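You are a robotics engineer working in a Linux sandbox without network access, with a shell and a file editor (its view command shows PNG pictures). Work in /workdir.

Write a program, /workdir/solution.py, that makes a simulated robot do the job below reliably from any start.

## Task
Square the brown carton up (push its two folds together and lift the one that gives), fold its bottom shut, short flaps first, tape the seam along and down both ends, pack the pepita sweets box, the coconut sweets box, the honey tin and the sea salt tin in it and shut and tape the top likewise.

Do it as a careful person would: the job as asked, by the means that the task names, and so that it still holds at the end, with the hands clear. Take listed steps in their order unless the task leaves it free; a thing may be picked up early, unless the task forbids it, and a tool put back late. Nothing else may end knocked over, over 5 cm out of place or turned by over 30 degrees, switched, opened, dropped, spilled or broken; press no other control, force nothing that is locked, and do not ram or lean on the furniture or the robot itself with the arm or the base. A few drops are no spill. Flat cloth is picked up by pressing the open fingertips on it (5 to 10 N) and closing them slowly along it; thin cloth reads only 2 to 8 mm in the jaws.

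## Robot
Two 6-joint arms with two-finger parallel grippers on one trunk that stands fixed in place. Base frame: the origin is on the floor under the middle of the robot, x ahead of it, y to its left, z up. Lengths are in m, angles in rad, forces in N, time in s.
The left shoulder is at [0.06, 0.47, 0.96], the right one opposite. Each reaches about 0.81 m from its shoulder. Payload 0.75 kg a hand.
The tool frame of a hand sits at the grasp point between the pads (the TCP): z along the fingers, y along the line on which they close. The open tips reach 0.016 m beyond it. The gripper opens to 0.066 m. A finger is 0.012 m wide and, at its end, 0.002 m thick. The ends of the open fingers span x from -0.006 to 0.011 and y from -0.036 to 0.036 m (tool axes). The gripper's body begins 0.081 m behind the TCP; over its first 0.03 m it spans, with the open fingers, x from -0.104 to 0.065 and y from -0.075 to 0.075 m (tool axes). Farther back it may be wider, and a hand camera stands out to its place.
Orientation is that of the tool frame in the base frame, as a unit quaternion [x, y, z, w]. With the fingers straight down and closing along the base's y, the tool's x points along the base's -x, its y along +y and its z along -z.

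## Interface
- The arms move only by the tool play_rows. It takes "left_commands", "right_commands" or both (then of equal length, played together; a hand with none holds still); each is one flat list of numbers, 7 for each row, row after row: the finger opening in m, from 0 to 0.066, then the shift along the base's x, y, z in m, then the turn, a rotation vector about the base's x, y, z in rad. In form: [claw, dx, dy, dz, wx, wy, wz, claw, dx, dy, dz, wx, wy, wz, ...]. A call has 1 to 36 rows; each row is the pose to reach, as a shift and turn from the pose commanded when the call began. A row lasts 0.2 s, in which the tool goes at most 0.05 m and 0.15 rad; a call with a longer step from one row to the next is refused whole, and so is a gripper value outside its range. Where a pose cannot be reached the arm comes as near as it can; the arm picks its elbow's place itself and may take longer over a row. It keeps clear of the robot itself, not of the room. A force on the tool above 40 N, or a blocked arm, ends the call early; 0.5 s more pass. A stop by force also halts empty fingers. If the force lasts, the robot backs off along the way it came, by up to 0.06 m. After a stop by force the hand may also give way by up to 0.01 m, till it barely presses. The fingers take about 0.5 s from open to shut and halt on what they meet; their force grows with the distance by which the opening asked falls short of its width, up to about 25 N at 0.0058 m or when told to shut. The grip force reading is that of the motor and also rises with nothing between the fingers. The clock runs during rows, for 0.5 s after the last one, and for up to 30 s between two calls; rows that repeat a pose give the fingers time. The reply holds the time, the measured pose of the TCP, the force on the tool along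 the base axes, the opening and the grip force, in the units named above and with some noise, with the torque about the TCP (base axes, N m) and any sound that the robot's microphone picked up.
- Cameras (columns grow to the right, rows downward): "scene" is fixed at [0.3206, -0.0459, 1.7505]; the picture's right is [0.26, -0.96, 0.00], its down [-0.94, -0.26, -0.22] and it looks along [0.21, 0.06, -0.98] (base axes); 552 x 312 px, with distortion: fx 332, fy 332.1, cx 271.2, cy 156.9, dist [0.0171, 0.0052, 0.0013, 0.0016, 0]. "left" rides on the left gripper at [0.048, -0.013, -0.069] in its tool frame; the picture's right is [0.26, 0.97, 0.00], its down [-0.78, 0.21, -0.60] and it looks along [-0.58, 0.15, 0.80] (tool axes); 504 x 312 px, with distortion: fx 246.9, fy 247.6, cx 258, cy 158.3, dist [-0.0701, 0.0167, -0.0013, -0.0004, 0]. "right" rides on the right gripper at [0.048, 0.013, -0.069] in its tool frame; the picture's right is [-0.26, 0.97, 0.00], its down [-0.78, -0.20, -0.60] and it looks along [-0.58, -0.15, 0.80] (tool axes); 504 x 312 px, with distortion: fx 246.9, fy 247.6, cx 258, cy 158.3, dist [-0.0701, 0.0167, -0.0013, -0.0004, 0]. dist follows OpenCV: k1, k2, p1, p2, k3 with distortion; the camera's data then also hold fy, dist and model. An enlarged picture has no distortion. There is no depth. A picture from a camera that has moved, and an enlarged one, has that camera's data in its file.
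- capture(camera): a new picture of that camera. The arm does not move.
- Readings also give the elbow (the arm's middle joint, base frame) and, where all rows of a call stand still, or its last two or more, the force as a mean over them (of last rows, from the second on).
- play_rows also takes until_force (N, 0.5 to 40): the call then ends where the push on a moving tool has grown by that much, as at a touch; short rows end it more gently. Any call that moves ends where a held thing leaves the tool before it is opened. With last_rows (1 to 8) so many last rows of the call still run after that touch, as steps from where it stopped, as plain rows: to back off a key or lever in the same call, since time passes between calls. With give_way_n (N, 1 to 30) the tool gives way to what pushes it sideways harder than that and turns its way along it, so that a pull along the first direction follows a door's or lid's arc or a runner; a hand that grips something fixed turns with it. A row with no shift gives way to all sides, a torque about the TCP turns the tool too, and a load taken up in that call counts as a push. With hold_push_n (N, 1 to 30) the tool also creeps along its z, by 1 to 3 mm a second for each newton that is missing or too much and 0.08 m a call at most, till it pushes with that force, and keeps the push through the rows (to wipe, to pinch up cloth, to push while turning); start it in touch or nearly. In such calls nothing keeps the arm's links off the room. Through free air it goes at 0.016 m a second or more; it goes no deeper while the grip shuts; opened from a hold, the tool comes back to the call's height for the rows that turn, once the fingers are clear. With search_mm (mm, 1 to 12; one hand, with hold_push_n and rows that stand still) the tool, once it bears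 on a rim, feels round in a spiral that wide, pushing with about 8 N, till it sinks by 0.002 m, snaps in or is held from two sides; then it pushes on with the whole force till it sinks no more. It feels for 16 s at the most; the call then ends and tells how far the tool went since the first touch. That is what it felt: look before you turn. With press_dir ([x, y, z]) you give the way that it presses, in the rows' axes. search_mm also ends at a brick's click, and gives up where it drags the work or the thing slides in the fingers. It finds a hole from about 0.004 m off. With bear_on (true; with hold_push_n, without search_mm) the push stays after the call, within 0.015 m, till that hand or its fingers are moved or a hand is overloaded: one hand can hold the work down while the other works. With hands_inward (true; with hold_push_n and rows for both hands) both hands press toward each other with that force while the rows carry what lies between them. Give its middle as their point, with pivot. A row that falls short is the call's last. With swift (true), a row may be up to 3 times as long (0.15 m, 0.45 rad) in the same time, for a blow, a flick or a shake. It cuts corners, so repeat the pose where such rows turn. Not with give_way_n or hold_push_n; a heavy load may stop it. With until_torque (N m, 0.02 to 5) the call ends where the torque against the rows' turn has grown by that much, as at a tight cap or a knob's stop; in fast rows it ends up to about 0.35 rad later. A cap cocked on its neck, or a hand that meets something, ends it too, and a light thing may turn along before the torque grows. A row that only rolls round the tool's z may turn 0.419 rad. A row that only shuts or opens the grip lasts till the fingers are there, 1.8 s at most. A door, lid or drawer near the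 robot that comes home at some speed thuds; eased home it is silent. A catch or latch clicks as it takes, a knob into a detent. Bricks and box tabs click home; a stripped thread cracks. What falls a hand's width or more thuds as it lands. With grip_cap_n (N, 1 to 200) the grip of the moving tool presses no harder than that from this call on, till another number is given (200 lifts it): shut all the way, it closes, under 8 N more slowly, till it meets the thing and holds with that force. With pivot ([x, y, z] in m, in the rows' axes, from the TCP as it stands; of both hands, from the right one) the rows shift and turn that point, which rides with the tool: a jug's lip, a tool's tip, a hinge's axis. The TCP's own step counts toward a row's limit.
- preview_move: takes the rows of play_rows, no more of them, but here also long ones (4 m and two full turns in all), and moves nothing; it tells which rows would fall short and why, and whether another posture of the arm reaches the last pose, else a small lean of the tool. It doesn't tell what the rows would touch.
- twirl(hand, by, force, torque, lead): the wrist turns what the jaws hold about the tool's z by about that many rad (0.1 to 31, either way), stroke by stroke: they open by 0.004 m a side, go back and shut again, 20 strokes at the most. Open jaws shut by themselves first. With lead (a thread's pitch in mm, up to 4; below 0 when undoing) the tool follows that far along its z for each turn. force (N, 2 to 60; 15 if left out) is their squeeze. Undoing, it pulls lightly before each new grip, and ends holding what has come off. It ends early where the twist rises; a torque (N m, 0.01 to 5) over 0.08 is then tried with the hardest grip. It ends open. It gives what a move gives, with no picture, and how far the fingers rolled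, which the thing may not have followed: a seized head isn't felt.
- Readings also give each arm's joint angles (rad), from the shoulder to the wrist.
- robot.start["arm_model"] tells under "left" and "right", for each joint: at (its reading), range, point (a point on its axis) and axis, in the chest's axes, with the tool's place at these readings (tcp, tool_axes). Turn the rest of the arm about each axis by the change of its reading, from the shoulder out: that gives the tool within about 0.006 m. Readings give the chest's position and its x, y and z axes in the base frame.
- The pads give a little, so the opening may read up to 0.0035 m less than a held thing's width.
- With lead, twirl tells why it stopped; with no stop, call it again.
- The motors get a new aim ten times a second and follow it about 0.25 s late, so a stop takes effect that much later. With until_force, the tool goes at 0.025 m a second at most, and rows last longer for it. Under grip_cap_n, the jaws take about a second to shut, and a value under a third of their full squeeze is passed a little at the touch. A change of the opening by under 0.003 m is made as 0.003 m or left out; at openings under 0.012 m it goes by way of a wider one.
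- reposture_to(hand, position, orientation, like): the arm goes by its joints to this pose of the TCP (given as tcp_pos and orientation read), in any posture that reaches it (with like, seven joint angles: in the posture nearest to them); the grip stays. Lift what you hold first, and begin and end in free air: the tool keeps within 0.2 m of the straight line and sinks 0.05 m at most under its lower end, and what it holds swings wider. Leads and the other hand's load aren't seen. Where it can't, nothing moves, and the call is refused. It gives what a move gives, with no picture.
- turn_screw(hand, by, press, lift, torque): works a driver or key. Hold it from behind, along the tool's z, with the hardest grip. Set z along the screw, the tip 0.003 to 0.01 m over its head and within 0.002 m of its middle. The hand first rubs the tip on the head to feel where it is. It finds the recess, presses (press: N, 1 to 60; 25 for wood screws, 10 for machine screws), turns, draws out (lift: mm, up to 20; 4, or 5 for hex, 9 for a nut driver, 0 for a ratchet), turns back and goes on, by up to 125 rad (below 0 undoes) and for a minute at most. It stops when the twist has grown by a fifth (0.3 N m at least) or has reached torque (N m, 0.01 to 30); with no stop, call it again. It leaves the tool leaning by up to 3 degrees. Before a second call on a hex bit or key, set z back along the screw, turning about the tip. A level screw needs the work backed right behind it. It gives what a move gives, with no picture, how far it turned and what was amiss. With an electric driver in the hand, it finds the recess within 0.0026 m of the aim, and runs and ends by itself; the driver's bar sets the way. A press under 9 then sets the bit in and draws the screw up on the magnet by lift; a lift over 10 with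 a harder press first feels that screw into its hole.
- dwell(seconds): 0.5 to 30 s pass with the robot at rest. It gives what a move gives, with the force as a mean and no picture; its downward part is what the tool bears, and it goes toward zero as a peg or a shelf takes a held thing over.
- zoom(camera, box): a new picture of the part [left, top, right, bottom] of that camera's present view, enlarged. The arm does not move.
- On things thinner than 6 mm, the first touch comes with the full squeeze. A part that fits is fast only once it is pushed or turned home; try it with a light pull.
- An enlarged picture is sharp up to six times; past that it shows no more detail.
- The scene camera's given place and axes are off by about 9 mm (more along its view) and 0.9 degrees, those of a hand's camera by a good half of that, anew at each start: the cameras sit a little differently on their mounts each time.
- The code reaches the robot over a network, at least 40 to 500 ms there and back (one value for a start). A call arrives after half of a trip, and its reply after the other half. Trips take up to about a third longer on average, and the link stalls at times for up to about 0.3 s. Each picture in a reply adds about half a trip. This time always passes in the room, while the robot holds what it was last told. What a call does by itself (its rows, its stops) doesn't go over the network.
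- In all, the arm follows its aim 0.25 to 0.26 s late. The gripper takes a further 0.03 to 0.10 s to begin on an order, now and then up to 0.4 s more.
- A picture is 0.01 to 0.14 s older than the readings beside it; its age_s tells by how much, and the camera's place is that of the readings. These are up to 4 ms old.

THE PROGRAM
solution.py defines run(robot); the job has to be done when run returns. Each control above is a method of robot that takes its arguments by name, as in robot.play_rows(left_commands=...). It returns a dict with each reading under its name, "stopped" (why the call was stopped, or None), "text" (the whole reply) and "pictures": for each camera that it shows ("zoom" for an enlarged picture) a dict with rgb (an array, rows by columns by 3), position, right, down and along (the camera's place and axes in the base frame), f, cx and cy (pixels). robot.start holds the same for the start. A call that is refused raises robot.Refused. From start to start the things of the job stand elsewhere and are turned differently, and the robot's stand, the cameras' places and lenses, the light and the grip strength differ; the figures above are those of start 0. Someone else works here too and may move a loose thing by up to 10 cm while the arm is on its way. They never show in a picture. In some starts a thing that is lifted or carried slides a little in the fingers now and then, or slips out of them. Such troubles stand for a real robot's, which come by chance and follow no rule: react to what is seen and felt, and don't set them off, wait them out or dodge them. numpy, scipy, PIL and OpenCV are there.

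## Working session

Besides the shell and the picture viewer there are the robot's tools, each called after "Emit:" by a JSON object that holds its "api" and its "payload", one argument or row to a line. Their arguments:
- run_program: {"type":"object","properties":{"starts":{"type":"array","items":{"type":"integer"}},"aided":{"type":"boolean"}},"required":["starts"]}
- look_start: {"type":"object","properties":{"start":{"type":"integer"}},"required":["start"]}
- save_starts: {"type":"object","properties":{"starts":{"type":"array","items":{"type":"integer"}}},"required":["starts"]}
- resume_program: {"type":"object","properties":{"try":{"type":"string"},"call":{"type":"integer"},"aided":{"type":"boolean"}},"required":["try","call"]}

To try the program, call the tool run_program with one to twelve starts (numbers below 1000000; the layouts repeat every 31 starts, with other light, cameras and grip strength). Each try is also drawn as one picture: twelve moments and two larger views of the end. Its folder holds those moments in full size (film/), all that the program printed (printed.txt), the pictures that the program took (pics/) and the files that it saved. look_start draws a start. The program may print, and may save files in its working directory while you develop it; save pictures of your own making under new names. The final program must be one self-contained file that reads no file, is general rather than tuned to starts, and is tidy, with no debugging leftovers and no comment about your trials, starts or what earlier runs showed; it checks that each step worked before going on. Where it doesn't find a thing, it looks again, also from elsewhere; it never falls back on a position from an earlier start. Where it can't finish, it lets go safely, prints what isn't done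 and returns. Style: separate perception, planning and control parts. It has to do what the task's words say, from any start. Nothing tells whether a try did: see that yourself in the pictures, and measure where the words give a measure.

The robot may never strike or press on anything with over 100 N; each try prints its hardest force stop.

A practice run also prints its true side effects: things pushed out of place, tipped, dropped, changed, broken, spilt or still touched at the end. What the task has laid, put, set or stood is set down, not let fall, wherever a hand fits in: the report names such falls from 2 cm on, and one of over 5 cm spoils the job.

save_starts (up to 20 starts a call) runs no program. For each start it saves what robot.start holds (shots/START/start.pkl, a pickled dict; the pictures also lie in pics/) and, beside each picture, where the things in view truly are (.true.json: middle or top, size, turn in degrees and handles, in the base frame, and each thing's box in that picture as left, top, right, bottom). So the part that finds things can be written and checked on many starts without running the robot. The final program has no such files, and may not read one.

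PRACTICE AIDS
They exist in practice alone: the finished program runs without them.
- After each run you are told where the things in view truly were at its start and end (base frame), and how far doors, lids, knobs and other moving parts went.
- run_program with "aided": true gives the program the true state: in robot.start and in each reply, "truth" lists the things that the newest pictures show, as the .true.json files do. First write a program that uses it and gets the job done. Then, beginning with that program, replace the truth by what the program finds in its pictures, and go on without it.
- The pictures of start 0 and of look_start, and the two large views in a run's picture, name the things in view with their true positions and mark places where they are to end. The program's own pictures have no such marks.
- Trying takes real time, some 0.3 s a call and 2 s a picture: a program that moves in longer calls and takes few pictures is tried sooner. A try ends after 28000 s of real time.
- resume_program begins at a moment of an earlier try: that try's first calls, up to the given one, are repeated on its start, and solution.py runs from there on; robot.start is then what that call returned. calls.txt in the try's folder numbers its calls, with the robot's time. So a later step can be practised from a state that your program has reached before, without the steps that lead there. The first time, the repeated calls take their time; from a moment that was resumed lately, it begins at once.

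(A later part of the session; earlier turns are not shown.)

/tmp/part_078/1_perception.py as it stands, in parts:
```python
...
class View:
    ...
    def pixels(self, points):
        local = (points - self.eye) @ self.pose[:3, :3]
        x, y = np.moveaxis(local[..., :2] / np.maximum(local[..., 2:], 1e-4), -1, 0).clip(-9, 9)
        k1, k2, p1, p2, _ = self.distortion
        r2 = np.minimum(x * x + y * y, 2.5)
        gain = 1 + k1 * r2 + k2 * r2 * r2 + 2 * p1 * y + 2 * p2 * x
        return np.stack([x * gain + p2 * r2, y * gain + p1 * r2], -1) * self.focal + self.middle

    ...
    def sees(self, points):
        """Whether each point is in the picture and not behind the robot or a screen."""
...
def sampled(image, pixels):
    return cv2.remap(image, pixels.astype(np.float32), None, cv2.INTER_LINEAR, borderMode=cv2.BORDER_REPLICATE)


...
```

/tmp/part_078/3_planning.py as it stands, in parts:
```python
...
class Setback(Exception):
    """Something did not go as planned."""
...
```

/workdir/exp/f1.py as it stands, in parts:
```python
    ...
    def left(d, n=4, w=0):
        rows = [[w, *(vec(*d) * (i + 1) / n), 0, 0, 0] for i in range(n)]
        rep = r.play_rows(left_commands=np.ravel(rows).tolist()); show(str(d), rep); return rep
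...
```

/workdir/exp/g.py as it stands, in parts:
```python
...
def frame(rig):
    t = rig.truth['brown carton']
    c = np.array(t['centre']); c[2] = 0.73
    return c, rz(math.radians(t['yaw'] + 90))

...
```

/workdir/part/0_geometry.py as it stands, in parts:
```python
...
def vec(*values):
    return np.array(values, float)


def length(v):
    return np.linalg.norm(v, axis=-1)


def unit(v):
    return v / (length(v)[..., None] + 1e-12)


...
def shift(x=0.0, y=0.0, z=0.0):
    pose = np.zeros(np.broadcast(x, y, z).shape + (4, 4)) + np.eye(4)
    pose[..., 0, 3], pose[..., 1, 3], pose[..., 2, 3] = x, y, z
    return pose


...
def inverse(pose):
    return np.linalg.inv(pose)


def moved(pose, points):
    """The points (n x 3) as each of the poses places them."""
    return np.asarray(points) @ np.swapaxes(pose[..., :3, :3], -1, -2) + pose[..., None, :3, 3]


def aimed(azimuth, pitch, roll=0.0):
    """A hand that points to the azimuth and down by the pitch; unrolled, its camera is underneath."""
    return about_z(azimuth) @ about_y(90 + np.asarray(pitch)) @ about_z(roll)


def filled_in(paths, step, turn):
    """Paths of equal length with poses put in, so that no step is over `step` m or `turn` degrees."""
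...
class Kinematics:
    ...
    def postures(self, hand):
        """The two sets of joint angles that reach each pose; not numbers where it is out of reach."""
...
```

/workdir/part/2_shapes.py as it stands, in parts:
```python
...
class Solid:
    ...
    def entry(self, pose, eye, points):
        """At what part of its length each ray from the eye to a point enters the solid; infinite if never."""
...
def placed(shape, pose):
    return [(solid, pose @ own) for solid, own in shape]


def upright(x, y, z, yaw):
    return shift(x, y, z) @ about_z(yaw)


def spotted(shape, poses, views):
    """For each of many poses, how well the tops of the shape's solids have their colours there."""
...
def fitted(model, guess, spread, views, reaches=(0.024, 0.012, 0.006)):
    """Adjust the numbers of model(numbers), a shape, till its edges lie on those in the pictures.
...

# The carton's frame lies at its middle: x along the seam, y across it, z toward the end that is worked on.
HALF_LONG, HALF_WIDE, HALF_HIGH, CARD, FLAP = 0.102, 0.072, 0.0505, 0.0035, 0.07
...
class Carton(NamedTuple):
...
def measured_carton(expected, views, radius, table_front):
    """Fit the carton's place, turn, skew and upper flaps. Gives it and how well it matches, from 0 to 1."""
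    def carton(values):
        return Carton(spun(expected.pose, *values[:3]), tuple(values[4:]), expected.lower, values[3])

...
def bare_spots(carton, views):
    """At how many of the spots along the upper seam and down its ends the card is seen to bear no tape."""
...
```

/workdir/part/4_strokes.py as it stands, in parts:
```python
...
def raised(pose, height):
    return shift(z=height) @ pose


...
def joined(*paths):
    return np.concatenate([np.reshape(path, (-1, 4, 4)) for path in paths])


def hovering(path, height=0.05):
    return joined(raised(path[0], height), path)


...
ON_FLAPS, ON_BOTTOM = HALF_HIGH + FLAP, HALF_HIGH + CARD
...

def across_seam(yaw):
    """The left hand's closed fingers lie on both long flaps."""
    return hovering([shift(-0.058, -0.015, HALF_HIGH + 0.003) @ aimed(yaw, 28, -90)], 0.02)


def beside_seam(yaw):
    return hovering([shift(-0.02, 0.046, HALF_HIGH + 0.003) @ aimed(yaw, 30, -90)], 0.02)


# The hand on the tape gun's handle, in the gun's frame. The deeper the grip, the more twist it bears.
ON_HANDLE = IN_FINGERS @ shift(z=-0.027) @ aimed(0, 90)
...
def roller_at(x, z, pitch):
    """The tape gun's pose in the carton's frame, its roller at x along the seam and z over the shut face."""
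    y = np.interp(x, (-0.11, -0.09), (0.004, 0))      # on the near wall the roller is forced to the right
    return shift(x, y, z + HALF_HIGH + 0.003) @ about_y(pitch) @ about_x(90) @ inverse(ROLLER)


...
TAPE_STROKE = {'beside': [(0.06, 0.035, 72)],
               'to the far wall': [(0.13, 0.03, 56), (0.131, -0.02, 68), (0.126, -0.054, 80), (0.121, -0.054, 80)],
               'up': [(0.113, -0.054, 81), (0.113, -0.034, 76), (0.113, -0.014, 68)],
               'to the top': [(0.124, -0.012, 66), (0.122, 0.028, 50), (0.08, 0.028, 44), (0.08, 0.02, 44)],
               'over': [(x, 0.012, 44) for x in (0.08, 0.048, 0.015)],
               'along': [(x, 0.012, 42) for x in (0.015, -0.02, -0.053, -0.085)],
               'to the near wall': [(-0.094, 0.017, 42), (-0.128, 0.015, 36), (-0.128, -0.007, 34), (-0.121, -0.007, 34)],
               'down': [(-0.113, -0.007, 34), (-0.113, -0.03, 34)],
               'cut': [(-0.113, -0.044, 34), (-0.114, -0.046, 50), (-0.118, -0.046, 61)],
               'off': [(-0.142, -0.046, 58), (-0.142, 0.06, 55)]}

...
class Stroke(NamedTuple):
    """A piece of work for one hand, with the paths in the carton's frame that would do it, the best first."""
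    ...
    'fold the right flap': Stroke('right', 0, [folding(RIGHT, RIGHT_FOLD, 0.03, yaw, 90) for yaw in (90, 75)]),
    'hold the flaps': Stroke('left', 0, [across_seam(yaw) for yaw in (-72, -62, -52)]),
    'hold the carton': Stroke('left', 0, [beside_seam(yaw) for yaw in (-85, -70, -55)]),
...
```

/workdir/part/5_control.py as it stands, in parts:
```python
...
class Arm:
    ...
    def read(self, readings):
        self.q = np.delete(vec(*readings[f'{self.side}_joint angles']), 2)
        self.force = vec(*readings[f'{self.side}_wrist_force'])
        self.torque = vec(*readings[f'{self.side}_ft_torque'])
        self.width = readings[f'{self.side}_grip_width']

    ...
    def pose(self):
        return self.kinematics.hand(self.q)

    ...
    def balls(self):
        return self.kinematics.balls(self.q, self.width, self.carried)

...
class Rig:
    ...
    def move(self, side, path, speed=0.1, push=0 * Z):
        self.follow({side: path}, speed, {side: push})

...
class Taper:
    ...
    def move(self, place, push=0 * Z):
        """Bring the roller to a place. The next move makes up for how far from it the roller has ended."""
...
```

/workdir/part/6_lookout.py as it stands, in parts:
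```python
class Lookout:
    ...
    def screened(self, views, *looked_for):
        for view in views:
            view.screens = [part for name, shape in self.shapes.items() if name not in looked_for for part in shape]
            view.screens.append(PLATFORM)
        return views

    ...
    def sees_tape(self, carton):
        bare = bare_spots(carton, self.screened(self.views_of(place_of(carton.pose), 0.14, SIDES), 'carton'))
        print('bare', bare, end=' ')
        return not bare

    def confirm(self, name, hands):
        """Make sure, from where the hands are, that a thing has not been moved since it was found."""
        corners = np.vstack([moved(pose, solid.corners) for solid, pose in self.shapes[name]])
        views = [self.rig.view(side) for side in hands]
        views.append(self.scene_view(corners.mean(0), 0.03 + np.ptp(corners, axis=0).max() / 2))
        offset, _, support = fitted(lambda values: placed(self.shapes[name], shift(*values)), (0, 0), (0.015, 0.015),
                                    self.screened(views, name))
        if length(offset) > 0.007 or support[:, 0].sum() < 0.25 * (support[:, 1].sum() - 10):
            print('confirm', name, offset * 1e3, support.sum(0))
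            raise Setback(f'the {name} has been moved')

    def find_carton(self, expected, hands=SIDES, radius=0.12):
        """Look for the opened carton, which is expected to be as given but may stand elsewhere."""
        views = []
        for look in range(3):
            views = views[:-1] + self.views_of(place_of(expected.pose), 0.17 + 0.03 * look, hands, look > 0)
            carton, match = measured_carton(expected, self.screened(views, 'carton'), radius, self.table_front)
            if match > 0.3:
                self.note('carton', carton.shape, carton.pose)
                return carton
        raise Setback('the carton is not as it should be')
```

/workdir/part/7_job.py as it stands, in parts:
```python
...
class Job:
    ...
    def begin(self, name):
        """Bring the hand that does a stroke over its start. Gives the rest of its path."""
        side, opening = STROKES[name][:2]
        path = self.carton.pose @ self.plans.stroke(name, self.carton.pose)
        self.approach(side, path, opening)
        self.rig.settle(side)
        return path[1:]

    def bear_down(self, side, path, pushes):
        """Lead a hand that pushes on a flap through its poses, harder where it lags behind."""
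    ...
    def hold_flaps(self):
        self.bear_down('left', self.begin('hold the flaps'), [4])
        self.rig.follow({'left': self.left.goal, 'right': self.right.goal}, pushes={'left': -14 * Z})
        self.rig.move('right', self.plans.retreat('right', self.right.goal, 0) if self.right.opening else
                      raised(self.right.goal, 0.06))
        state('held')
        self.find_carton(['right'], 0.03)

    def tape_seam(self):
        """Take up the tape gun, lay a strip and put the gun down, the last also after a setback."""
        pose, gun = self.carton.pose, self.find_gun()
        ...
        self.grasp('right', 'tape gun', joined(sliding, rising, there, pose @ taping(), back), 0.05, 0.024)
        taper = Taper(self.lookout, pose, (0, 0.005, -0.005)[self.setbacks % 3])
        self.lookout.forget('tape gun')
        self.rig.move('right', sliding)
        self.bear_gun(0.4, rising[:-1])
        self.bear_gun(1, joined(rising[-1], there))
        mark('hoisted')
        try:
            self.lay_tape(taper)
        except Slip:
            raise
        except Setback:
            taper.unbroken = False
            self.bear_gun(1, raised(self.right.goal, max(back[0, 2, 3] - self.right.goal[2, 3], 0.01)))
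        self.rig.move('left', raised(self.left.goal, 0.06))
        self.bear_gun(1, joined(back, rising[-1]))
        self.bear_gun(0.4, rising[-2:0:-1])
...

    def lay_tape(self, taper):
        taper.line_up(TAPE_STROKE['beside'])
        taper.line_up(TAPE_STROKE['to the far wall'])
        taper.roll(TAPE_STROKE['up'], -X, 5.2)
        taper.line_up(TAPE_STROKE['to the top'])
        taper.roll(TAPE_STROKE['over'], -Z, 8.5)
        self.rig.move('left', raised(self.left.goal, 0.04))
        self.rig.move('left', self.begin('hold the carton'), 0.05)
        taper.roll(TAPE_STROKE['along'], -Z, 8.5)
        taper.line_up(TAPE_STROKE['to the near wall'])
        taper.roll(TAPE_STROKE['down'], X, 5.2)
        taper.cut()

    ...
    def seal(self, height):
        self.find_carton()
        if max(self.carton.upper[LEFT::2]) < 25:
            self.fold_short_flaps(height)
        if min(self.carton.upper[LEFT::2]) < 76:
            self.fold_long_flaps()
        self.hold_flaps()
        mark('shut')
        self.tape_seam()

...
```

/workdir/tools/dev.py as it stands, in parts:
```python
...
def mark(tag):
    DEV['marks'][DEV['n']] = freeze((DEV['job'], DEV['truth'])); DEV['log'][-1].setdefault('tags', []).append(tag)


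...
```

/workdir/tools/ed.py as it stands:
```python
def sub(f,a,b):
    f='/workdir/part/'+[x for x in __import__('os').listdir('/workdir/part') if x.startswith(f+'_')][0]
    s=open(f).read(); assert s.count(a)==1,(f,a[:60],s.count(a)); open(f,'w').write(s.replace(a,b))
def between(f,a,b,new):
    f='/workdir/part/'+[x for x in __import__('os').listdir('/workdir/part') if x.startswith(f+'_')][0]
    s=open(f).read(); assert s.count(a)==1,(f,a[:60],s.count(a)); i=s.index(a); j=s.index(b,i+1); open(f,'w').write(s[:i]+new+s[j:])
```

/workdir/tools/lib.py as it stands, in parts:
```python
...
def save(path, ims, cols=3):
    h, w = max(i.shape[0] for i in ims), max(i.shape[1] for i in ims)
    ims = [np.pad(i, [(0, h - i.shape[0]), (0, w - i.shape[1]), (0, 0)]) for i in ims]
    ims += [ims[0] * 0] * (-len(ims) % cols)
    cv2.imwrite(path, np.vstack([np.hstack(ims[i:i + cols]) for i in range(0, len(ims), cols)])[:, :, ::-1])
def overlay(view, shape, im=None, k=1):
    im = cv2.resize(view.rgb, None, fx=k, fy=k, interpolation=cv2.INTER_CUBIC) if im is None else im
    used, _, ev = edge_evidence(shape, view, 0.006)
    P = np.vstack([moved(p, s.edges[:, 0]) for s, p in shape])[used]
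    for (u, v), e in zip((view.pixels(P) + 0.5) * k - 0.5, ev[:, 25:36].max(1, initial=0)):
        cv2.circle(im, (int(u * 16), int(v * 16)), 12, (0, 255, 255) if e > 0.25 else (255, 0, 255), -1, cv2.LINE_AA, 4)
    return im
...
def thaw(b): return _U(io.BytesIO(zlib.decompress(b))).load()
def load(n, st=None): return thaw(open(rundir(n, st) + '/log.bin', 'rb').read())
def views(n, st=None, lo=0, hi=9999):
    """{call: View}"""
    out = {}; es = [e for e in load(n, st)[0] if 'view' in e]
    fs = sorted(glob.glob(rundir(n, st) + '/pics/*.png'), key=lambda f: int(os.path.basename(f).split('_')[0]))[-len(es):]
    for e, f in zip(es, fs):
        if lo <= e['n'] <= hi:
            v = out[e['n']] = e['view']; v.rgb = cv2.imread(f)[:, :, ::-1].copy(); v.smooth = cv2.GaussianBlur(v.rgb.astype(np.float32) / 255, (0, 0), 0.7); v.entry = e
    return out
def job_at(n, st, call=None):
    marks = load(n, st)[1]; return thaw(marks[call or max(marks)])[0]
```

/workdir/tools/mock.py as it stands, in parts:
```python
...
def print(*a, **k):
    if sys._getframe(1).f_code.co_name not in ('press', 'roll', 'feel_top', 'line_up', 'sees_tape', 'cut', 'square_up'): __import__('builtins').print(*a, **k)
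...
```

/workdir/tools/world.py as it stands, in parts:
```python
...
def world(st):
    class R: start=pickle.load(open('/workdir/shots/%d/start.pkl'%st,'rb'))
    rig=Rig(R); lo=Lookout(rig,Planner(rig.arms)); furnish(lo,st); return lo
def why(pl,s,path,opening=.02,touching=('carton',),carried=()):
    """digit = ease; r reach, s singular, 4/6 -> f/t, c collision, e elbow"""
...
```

```bash
cd /workdir; cat > /tmp/q.py <<'E'
exec(open('/workdir/tools/world.py').read())
lo=world(1); pl=lo.planner; K=pl.arms['left'].kinematics; KR=pl.arms['right'].kinematics
C=upright(.46,-.09,.73+ON_FLAPS,0)
def rb(legs):
    P=C@roller_at(*np.transpose(sum((TAPE_STROKE[l] for l in legs),[])))@ON_HANDLE
    P=filled_in([P],.01,5)[0]; c,r=KR.balls(KR.postures(P)[0],.023); G=inverse(P@inverse(ON_HANDLE)); return c.reshape(-1,3),np.tile(r,len(c)),G
def gap(p,legs):
    c,r=K.balls(K.postures(C@p)[0],0); c2,r2,G=rb(legs); a=(length(c[:,None]-c2)-r2-r[:,None]).min()
    l=moved(G,c); b=(np.hypot(np.maximum(abs(l[...,2])-.029,0),np.maximum(np.minimum(length(l[...,:2]-[.038,.0095])-.056,length(l[...,:2]-[.11,-.035])-.04),0))-r).min()
    return round(a*1e3),round(b*1e3)
for yaw in (-100,-90,-80,-72,-62,-52,-44,-36,-28):
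    print(yaw,'across',gap(across_seam(yaw)[-1],['up','to the top','over']),'beside',gap(beside_seam(yaw)[-1],['along','to the near wall','down','cut','off']))
for h in (ON_FLAPS,ON_BOTTOM):
  for x,y,w in ((.42,-.15,-6),(.44,-.1,-4),(.47,-.08,0),(.5,-.1,-6),(.48,-.1,-12)):
    C=upright(x,y,.73+h,w)
    print(x,y,w,' '.join(''.join(why(pl,'left',C@joined(across_seam(a),across_seam(a)[0],beside_seam(b)),0) for b in (-95,-85,-70,-55,-40)) for a in (-90,-80,-72,-62,-52,-44)))
E
python3 /tmp/q.py
```

```text
-100 across (32, -12) beside (115, 15)
-90 across (32, -8) beside (111, 15)
-80 across (33, -6) beside (105, 15)
-72 across (33, -5) beside (99, 15)
-62 across (32, -6) beside (91, 15)
-52 across (31, -4) beside (84, 14)
-44 across (30, 0) beside (79, 7)
-36 across (27, 5) beside (72, -4)
-28 across (24, 11) beside (60, -16)
0.42 -0.15 -6 999ss 999sf 555st sssst tttfs tttt3
0.44 -0.1 -4 999ss 999ss 888ss sssss sssss ssss1
0.47 -0.08 0 999ss 999ss 666ss sssss sssss ssss2
0.5 -0.1 -6 899sf 899st 899st 111st sssst fttts
0.48 -0.1 -12 7997s 7997s 7997s 7997s sssss fssff
0.42 -0.15 -6 888ss 999ss 555ss sssss sssss ssss4
0.44 -0.1 -4 9990s 9990s 9990s sssss sssss ssss5
0.47 -0.08 0 999ss 999ss 888ss sssss ssss0 ssss7
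0.5 -0.1 -6 4660s 4990s 4990s 2220s sssss sssss
0.48 -0.1 -12 3777s 3898s 3898s 3898s sssss sssss
```

```bash
cd /workdir; cat > /tmp/e.py <<'E'
exec(open('/workdir/tools/ed.py').read())
between('4','def across_seam','# The hand on the tape gun','''def holding_shut(yaw):
    """The left hand's closed fingers lie across both long flaps, and later beside the seam to let the tape gun pass."""
    across, beside = shift(vec(-0.058, -0.02), vec(-0.015, 0.046), HALF_HIGH + 0.003) @ aimed(yaw - vec(0, 9), vec(28, 30))
    return joined(hovering([across], 0.02), raised(across, 0.02), hovering([beside], 0.02))


''')
between('4',"    'hold the flaps': Stroke","}\nSTROKES","    'hold the flaps': Stroke('left', 0, [holding_shut(yaw) for yaw in (-72, -80, -88, -62)]),\n")
sub('7',"        self.bear_down('left', self.begin('hold the flaps'), [4])\n",'''        """The left hand takes over holding the long flaps shut. Gives its later way aside, in the carton's frame."""
        path = self.begin('hold the flaps')
        way_aside = inverse(self.carton.pose) @ path[1:]
        self.bear_down('left', path[:1], [4])
''')
sub('7',"""        self.find_carton(['right'], 0.03)

    def tape_seam(self):""","""        self.find_carton(['right'], 0.03)
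        return way_aside

    def tape_seam(self, way_aside):""")
sub('7',"self.lay_tape(taper)","self.lay_tape(taper, pose @ way_aside)")
sub('7',"def lay_tape(self, taper):","def lay_tape(self, taper, way_aside):")
sub('7',"""        self.rig.move('left', raised(self.left.goal, 0.04))
        self.rig.move('left', self.begin('hold the carton'), 0.05)
""","""        self.rig.move('left', self.left.goal)
        self.rig.move('left', way_aside, 0.06)
""")
sub('7',"""        self.hold_flaps()
        mark('shut')
        self.tape_seam()""","""        mark('shut')
        self.tape_seam(self.hold_flaps())""")
E
python3 /tmp/e.py; sed -n '/^def bare_spots/,/^FLAT_CARTON/p' part/2_shapes.py; cat > /tmp/v.py <<'E'
exec(open('/workdir/tools/lib.py').read())
V=views(78,18,378,391); V={n:v for n,v in V.items() if 'sees_tape' in v.entry['where']}; print(list(V))
ims=[v.rgb for v in V.values()]
V=views(78,14,765,769); j=job_at(78,14,758); ims+=[overlay(v,j.lookout.shapes['carton']) for v in V.values()]
V=views(78,1,626,638); print(list(V)); ims+=[v.rgb for v in V.values()][:5]
save('/tmp/a.png',ims,3)
E
python3 /tmp/v.py
```

```text
def bare_spots(carton, views):
    """At how many of the spots along the upper seam and down its ends the card is seen to bear no tape."""
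    spots = [(vec(x, 0, HALF_HIGH + 0.002), Z) for x in np.linspace(-0.088, 0.088, 17)]
    spots += [(vec(end * (HALF_LONG + 0.002), 0, HALF_HIGH - down), end * X) for end in (1, -1) for down in (0.02, 0.03)]
    bare = 0
    for spot, outward in spots:
        points = moved(carton.pose @ carton.shear, spot + np.outer((-0.04, -0.011, 0.011, 0.04), Y))
        contrasts = []
        for view in views:
            if view.sees(points).all() and unit(view.eye - points[1]) @ carton.pose[:3, :3] @ outward > 0.25:
                red, _, blue = np.log(sampled(view.smooth, view.pixels(points[None]))[0] + 0.02).T
                contrasts.append(np.abs((red - blue)[1:3] - (red - blue)[::3]).min())
        bare += bool(contrasts) and max(contrasts) < 0.15
    return bare


# The flat carton's frame lies on the table under its left fold, with x along the fold.
FLAT_WIDTH = 0.34
FLAT_CARTON = [(block(HALF_HIGH + FLAP, FLAT_WIDTH / 2, 0, 0.0075, 'card'),
[387, 390, 391]
[629, 630, 633, 634, 637, 638]
```

View /tmp/a.png

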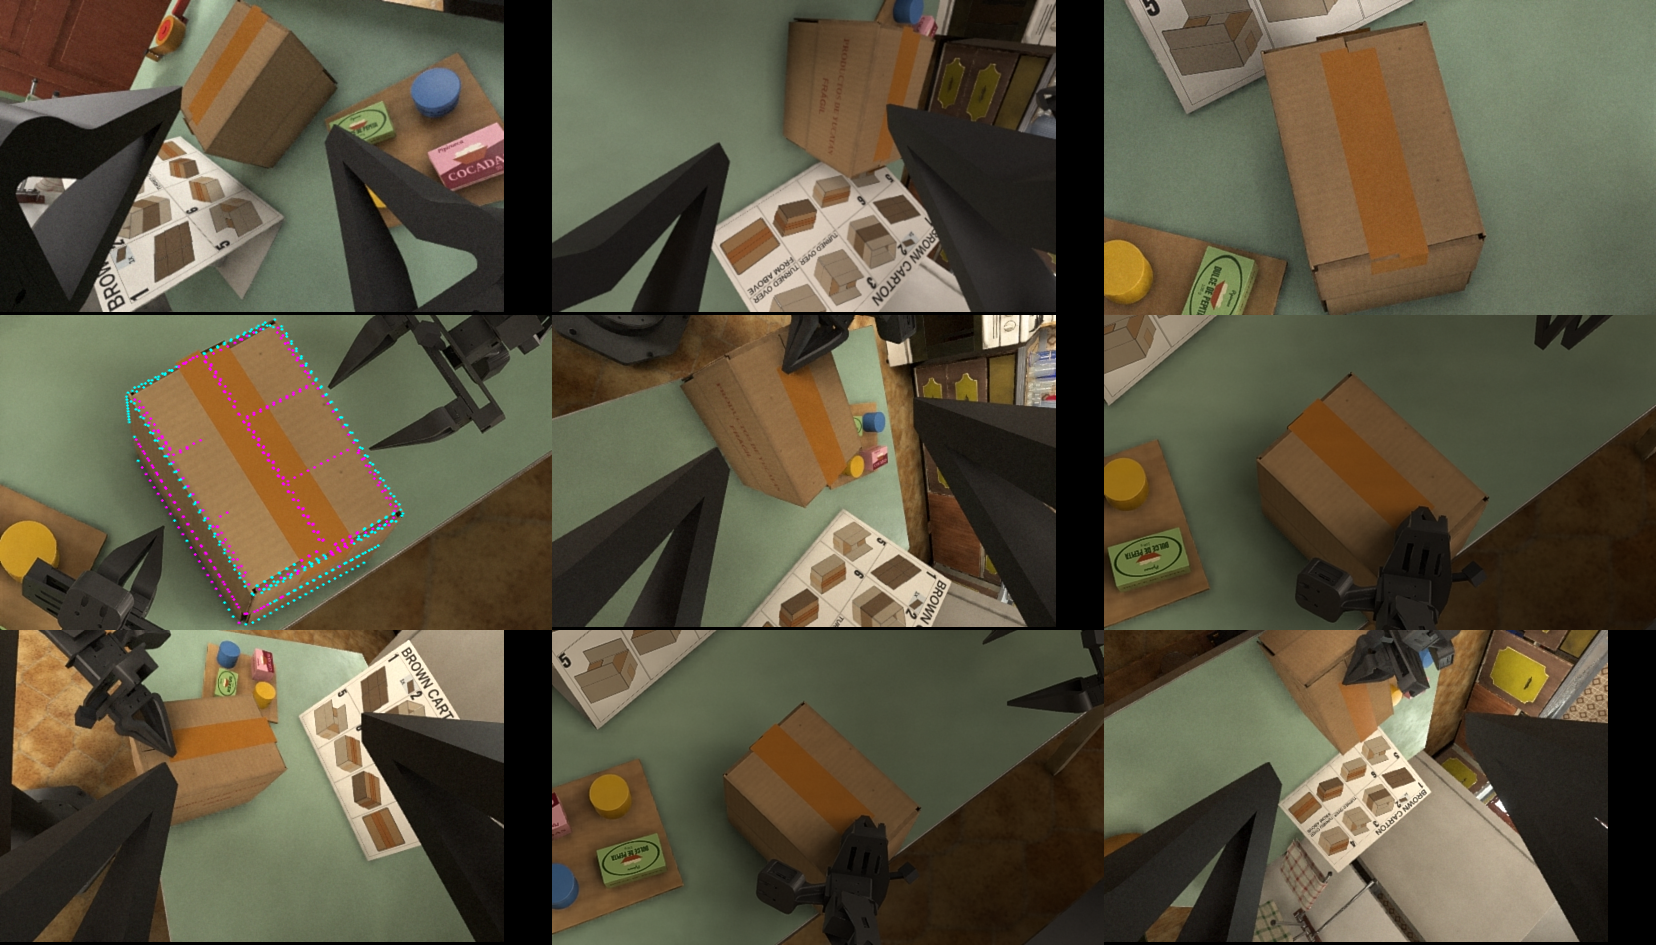

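```bash
cd /workdir; cat > /tmp/v.py <<'E'
exec(open('/workdir/tools/lib.py').read())
ims=[]
for r,s in ((78,18),(78,14),(78,3),(75,7),(75,12)):
  marks=load(r,s)[1]
  for n,v in views(r,s).items():
    if 'sees_tape' in v.entry['where'] and (s!=18 or n<600):
        c=thaw(marks[min(marks,key=lambda m:abs(m-n))])[0].carton
        for end in (-1,1):
            P=moved(c.pose@c.shear,np.array([[end*(HALF_LONG+.002),y,z] for z in np.linspace(.06,-.06,120) for y in np.linspace(.075,-.075,150)]))
            if unit(v.eye-P.mean(0))@c.pose[:3,0]*end>.15 and v.sees(P[[3075,6075]]).all():
                im=sampled(v.rgb,v.pixels(P.reshape(120,150,3))); im=np.uint8(255*(im/255.)**.7); cv2.putText(im,'%d:%d %s%d sk%d'%(s,n,v.camera[0],end,c.skew),(2,115),0,.4,(255,255,255)); ims.append(im)
save('/tmp/a.png',ims,8)
E
python3 /tmp/v.py
```

```text
(no output)
```

View /tmp/a.png

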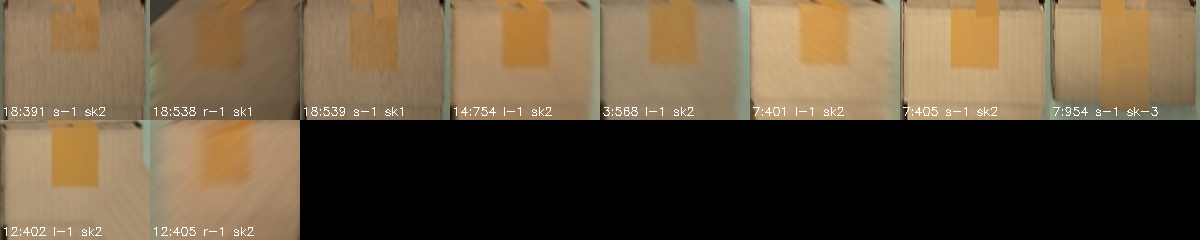

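```bash
cd /workdir; cat > /tmp/e.py <<'E'
exec(open('/workdir/tools/ed.py').read())
sub('2',"np.linspace(-0.088, 0.088, 17)","np.linspace(-0.078, 0.078, 14)")
sub('4',"(-0.113, -0.03, 34)],","(-0.113, -0.034, 34)],")
sub('4',"[(-0.113, -0.044, 34), (-0.114, -0.046, 50), (-0.118, -0.046, 61)]","[(-0.113, -0.05, 35), (-0.114, -0.05, 50), (-0.118, -0.05, 61)]")
sub('4',"[(-0.142, -0.046, 58),","[(-0.142, -0.048, 58),")
sub('6',"        return not bare\n","        return bare < 2\n")
between('6',"        offset, _, support = fitted(lambda values: placed(self.shapes[name]","    def find_carton",'''        offset, match = displacement(self.shapes[name], self.screened(views, name))
        if length(offset) > 0.007 or match < 0.15:
            print('confirm', name, offset * 1e3, match)
            raise Setback(f'the {name} has been moved')

''')
sub('2',"# The carton's frame lies at its middle",'''def displacement(shape, views):
    """By how much a placed shape is seen to be shifted, and how well it matches there. What is hidden matches."""
    def fit(start):
        offset, _, support = fitted(lambda values: placed(shape, shift(*values)), start, (0.015, 0.015), views)
        return offset, (support[:, 0].sum() + 3) / (support[:, 1].sum() + 10)

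    tries = np.array(list(itertools.product(np.linspace(-0.1, 0.1, 15), repeat=2)))
    here, elsewhere = fit((0, 0)), fit(tries[spotted(shape, shift(*tries.T), views).argmax()])
    return elsewhere if elsewhere[1] > 1.3 * here[1] and here[1] < 0.28 else here


# The carton's frame lies at its middle''')
sub('6',"            if match > 0.3:\n","            if match > 0.3 - 0.04 * look:\n")
E
python3 /tmp/e.py; cat > /tmp/c.py <<'E'
exec(open('/workdir/tools/lib.py').read())
for r,s in ((78,18),(78,14),(78,3),(78,1)):
  log,marks=load(r,s); V=views(r,s); out=[]
  for k,g in itertools.groupby(V.values(),lambda v:'sees_tape' in v.entry['where']):
    g=list(g)
    if k: out.append(bare_spots(measured_carton(thaw(marks[max(m for m in marks if m<g[0].entry['n'])])[0].carton,g,.03,0)[0],g))
  print(s,out)
V=list(views(78,14,765,769).values()); sh=job_at(78,14,758).lookout.shapes['carton']
for d in ((0,0),(.03,0),(.06,0),(0,.05),(-.07,.05)): print(d,displacement(placed(sh,shift(*d)),V))
E
python3 /tmp/c.py; tools/dryall
```

```text
18 [np.int64(0), np.int64(0), np.int64(0), np.int64(0), np.int64(0)]
14 [np.int64(8), np.int64(0), np.int64(0)]
3 [np.int64(13), np.int64(0), np.int64(0)]
1 [np.int64(1), np.int64(1), np.int64(1), np.int64(1)]
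(0, 0) (array([-0.0001, -0.0005]), np.float64(0.23767548119950252))
(0.03, 0) (array([-0.0298, -0.0006]), np.float64(0.23786013829456365))
(0.06, 0) (array([ 0.0066, -0.0035]), np.float64(0.10319650399620993))
(0, 0.05) (array([ 0.004 , -0.0033]), np.float64(0.1118229914110884))
(-0.07, 0.05) (array([ 0.0197, -0.0484]), np.float64(0.11137458991995604))
NameError: name 'GunWatch' is not defined
NameError: name 'GunWatch' is not defined
```

```bash
cd /workdir; wc -l part/*.py; cat tools/mock.py; cat tools/mk; cat tools/dev.py; cat tools/dryall; cat tools/dry
```

```text
   193 part/0_geometry.py
   222 part/1_perception.py
   333 part/2_shapes.py
   168 part/3_planning.py
   312 part/4_strokes.py
   211 part/4z_plans.py
   284 part/5_control.py
   168 part/6_lookout.py
   455 part/7_job.py
  2346 total
class Mock:
    class Refused(Exception): pass
    def __init__(s, st):
        s.st = st; s.start = pickle.load(open('/workdir/shots/%d/start.pkl' % (st % 20), 'rb')); s.r = dict(s.start, stopped=None, heard='rip'); s.t = 0
        s.r['truth'] = json.load(open('/workdir/shots/3/pics/000_scene.true.json'))['things']; s.held = {k: 0 for k in SIDES}
    def out(s):
        for k, a in DEV['job'].rig.arms.items():
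            s.r[k + '_joint angles'] = np.insert(a.goal_q, 2, 0)
            if a.opening > s.held[k]: s.held[k] = 0
            s.r[k + '_grip_width'] = max(a.opening, s.held[k])
        return dict(s.r, t=round(s.t))
    def play_rows(s, **kw):
        for k in SIDES:
            if k + '_commands' in kw:
                rows = np.reshape(kw[k + '_commands'], (-1, 7)); assert np.isfinite(rows).all() and 0 <= rows[0, 0] <= OPEN
                f = sys._getframe()
                while f and f.f_code.co_name != 'grasp': f = f.f_back
                if f and rows[0, 0] == 0: s.held[k] = f.f_locals['width'] - .002
        s.t += .7 + .2 * len(rows); return s.out()
    def reposture_to(s, **kw): s.t += 2.5; return s.out()
    def dwell(s, seconds): s.t += seconds; return s.out()
    def capture(s, camera): s.t += 1; return dict(pictures=s.start['pictures'])
    def zoom(s, camera, box): s.t += 1; return dict(pictures=dict(zoom=s.start['pictures'][camera]))
def calibrated(views): return Calibration(), None, 0
Lookout.take_stock = lambda self, *a: furnish(self, self.rig.robot.r.st)
def located(shape, views, around, *a, **k): return sys._getframe(1).f_locals['last'], 1
def measured_carton(expected, *a): return expected, 1
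Lookout.confirm = lambda *a: None
def state(tag=''): pass
def compare(tag=''): print(tag[0], end='')

def print(*a, **k):
    if sys._getframe(1).f_code.co_name not in ('press', 'roll', 'feel_top', 'line_up', 'sees_tape', 'cut', 'square_up'): __import__('builtins').print(*a, **k)
def goods(*a): pass
Lookout.find_packed = Lookout.forget
GunWatch.__init__ = lambda *a: None; GunWatch.give = lambda *a: np.zeros(5); Taper.bearing = lambda *a: (20, .1)
def bare_spots(*a): return 0
#!/usr/bin/env python3
"""mk final | mk [exp.py] [run[/start]:call]  -> solution.py"""
import sys, base64, py_compile
exec(open('/workdir/tools/lib.py').read()); os.chdir('/workdir')
src = ''.join(open(f).read() for f in sorted(glob.glob('part/*.py')))
if 'final' not in sys.argv:
    res = []
    for a in sys.argv[1:]:
        if ':' in a:
            r, n = a.split(':'); r = tuple(map(int, r.split('/')))
            log, marks = load(*r); res.append((int(n), base64.b64encode(marks[max(m for m in marks if m <= int(n))]), max(e.get('t', 0) for e in log if e['n'] <= int(n))))
    src += 'RESUME = %r\nJOB_LINE, DEV_LINE = %d, %d\n' % (res, src[:src.index('class Job')].count('\n'), src.count('\n'))
    src += ''.join(open(f).read() for f in ['tools/dev.py'] + [a for a in sys.argv[1:] if a.endswith('.py')])
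open('solution.py', 'w').write(src); py_compile.compile('solution.py', doraise=True)


# ---------------------------------------------------------------- development only
import base64, io, pickle, sys, time, traceback, zlib
np.set_printoptions(precision=3, suppress=True, linewidth=200)
DEV = dict(n=0, log=[], truth={}, marks={}, t=0)


class _P(pickle.Pickler):
    def persistent_id(self, o):
        if isinstance(o, Spy): return 'robot'
        if isinstance(o, type) and globals().get(o.__name__) is o and o.__module__ == Rig.__module__: return o.__name__
        if isinstance(o, np.ndarray) and o.size > 100000: return 'none'


class _U(pickle.Unpickler):
    def persistent_load(self, k): return DEV['robot'] if k == 'robot' else None if k == 'none' else globals()[k]


def freeze(o):
    b = io.BytesIO(); _P(b).dump(o); return zlib.compress(b.getvalue())


def thaw(b): return _U(io.BytesIO(zlib.decompress(b))).load()


def where():
    return '>'.join('%s:%d' % (f.name, f.lineno) if f.lineno > JOB_LINE else f.name for f in traceback.extract_stack() if f.filename == Rig.play.__code__.co_filename and f.lineno < DEV_LINE and f.name not in ('run', 'call', 'play', 'follow', '<listcomp>'))


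class Spy:
    def __init__(s, robot):
        s.r, s.start, s.Refused = robot, robot.start, robot.Refused
        s.note('start', {}, robot.start)

    def note(s, name, kw, r):
        for t in r.get('truth', []): DEV['truth'][t['name'].replace('brown carton ', '')] = t
        e = {k: v for k, v in r.items() if k not in ('pictures', 'text', 'arm_model')}
        DEV['t'] = r.get('t', DEV['t'])
        e.update(n=DEV['n'], name=name, where=where())
        if 'job' in DEV: e['arms'] = {k: (a.goal, a.pose, a.push, a.opening) for k, a in DEV['job'].rig.arms.items() if 'left_tcp_pos' not in r or a.read(r) is None}
        DEV['log'].append(e)

    def __getattr__(s, name):
        def f(**kw):
            DEV['n'] += 1
            try: r = getattr(s.r, name)(**kw)
            except s.Refused as e:
                print(DEV['n'], 'REFUSED', name, str(e)[:200], where()); raise
            s.note(name, kw, r)
            return r
        return f


def mark(tag):
    DEV['marks'][DEV['n']] = freeze((DEV['job'], DEV['truth'])); DEV['log'][-1].setdefault('tags', []).append(tag)


def angles(T):
    return ' '.join(''.join(w[0] for w in n.replace('brown carton ', '').replace('back', 'K').split()).upper() + '=%d' % round(t['now']) for n, t in sorted(T.items()) if 'now' in t and abs(t['now']) > 2.5 and abs(t['now'] - 90) > .9 and 'back wall' not in n and 'right wall' not in n)


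def state(tag=''):
    T = {t['name']: t for t in DEV['log'][-1].get('truth', [])}; j = DEV['job']
    print(DEV['n'], tag, angles(T), *[(a.force.round(0).astype(int), (place_of(a.pose - a.goal) * 1e3).round().astype(int))[k] for a in (j.left, j.right) for k in (0, 1)])


def compare(tag=''):
    j = DEV['job']; T = DEV['truth']; c = j.carton; t = T.get('brown carton')
    out = '%d t%d %s' % (DEV['n'], DEV['t'], tag)
    if c is not None and t: out += ' carton %s yaw %.1f sk %.0f fl %s | true %s %.1f %s' % (place_of(c.pose), yaw_of(c.pose), c.skew, np.round(c.upper).astype(int), vec(*t['centre']), t['yaw'], angles(T))
    else: out += ' ' + ' '.join('%s %s' % (n[:3], np.r_[1e3 * (place_of(p @ shift(y=-.1 * (n == 'carton'))) - T[m]['centre'])[:2], wrapped(yaw_of(p) - T[m]['yaw'], 90) * ('tin' not in n)].round().astype(int)) for n, p in j.lookout.poses.items() for m in [{'carton': 'brown carton', 'tape gun': 'red tape gun'}.get(n, n)] if m in T) + ' table %.3f %.3f' % (j.lookout.table_z, j.lookout.table_front)
    print(out)


def goods(*names):
    T = DEV['truth']; j = DEV['job']; t = T['brown carton']; C = upright(*t['centre'], t['yaw']) @ shift(y=-.072); C = upright(*place_of(C)[:2], .73, wrapped(t['yaw'], 180))
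    for n in names or GOODS:
        print(DEV['n'], n[:4], (moved(inverse(C), [T[n]['centre']])[0] * 1e3).round().astype(int), round(wrapped(T[n]['yaw'] - t['yaw'], 180)), 'seen', (place_of(inverse(j.carton.pose) @ j.lookout.poses[n]) * 1e3 + [0, 0, 54]).round().astype(int))


_view = Rig.view
def _logged_view(self, *a):
    v = _view(self, *a); DEV['log'][-1]['view'] = v; return v
Rig.view = _logged_view
_init = Setback.__init__
def _told(self, *a):
    _init(self, *a); print(DEV['n'], 'SETBACK', str(self)[:160], where())
Setback.__init__ = _told


def run(robot):
    RESUME = min(globals()['RESUME'], key=lambda r: abs(r[2] - robot.start['t']), default=None)
    DEV['n'] = RESUME[0] if RESUME else 0
    robot = DEV['robot'] = Spy(robot)
    if RESUME and RESUME[1]:
        job, DEV['truth'] = thaw(base64.b64decode(RESUME[1]))
    else:
        if 'scene' not in robot.start['pictures']:
            robot.start = {**robot.start, 'pictures': robot.capture(camera='scene')['pictures']}
        job = Job(robot)
    DEV['job'] = job
    try:
        main(job) if 'main' in globals() else job.run()
    except Exception:
        print(''.join(traceback.format_exc().splitlines(True)[-7:]) * (sys.exc_info()[0] is not Setback))
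    finally:
        mark('end')
        for e in DEV['log']:
            if 'view' in e: e['view']._colours = {}
        open('log.bin', 'wb').write(freeze((DEV['log'], DEV['marks'])))
        print('calls', DEV['n'], 't', DEV['t'])
Arm.contact = (0, 0, 0); Job.setbacks = 0
if __name__ != 'sol':
    def print(*a, **k):
        with open('out.txt', 'a') as f: __import__('builtins').print(*a, **k, file=f)
        if a and str(a[0]).startswith(('Not done', 'The carton')): __import__('builtins').print(str(a[0])[:50])
#!/bin/bash
cd /workdir; tools/mk; (tools/dry 0 1 2 3 4 5 6 7 8 9 > /tmp/d1 2>&1 &  tools/dry 10 11 12 13 14 15 16 17 18 19 > /tmp/d2 2>&1; wait); cat /tmp/d1 /tmp/d2 | grep -v '^$' | grep -E '^--|Error' | sed 's/The carton is packed and taped shut./ OK/' | cut -c1-170
#!/usr/bin/env python3
"""dry START... -- run solution.py on a kinematic mock; perception returns what is expected"""
import sys, os, signal, glob, json, pickle
signal.alarm(560)
G = dict(__name__='sol', glob=glob, json=json, os=os); exec(compile(open('/workdir/solution.py').read(), 'solution.py', 'exec'), G)
exec(open('/workdir/tools/world.py').read().split('\n', 1)[1], G); exec(open('/workdir/tools/mock.py').read(), G)
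os.makedirs('/tmp/dry', exist_ok=True); os.chdir('/tmp/dry')
for st in sys.argv[1:]:
    print('--', st, end=' '); G['DEV'].update(log=[], marks={}); G['DEV'].pop('job', 0); G['run'](G['Mock'](int(st)))
```

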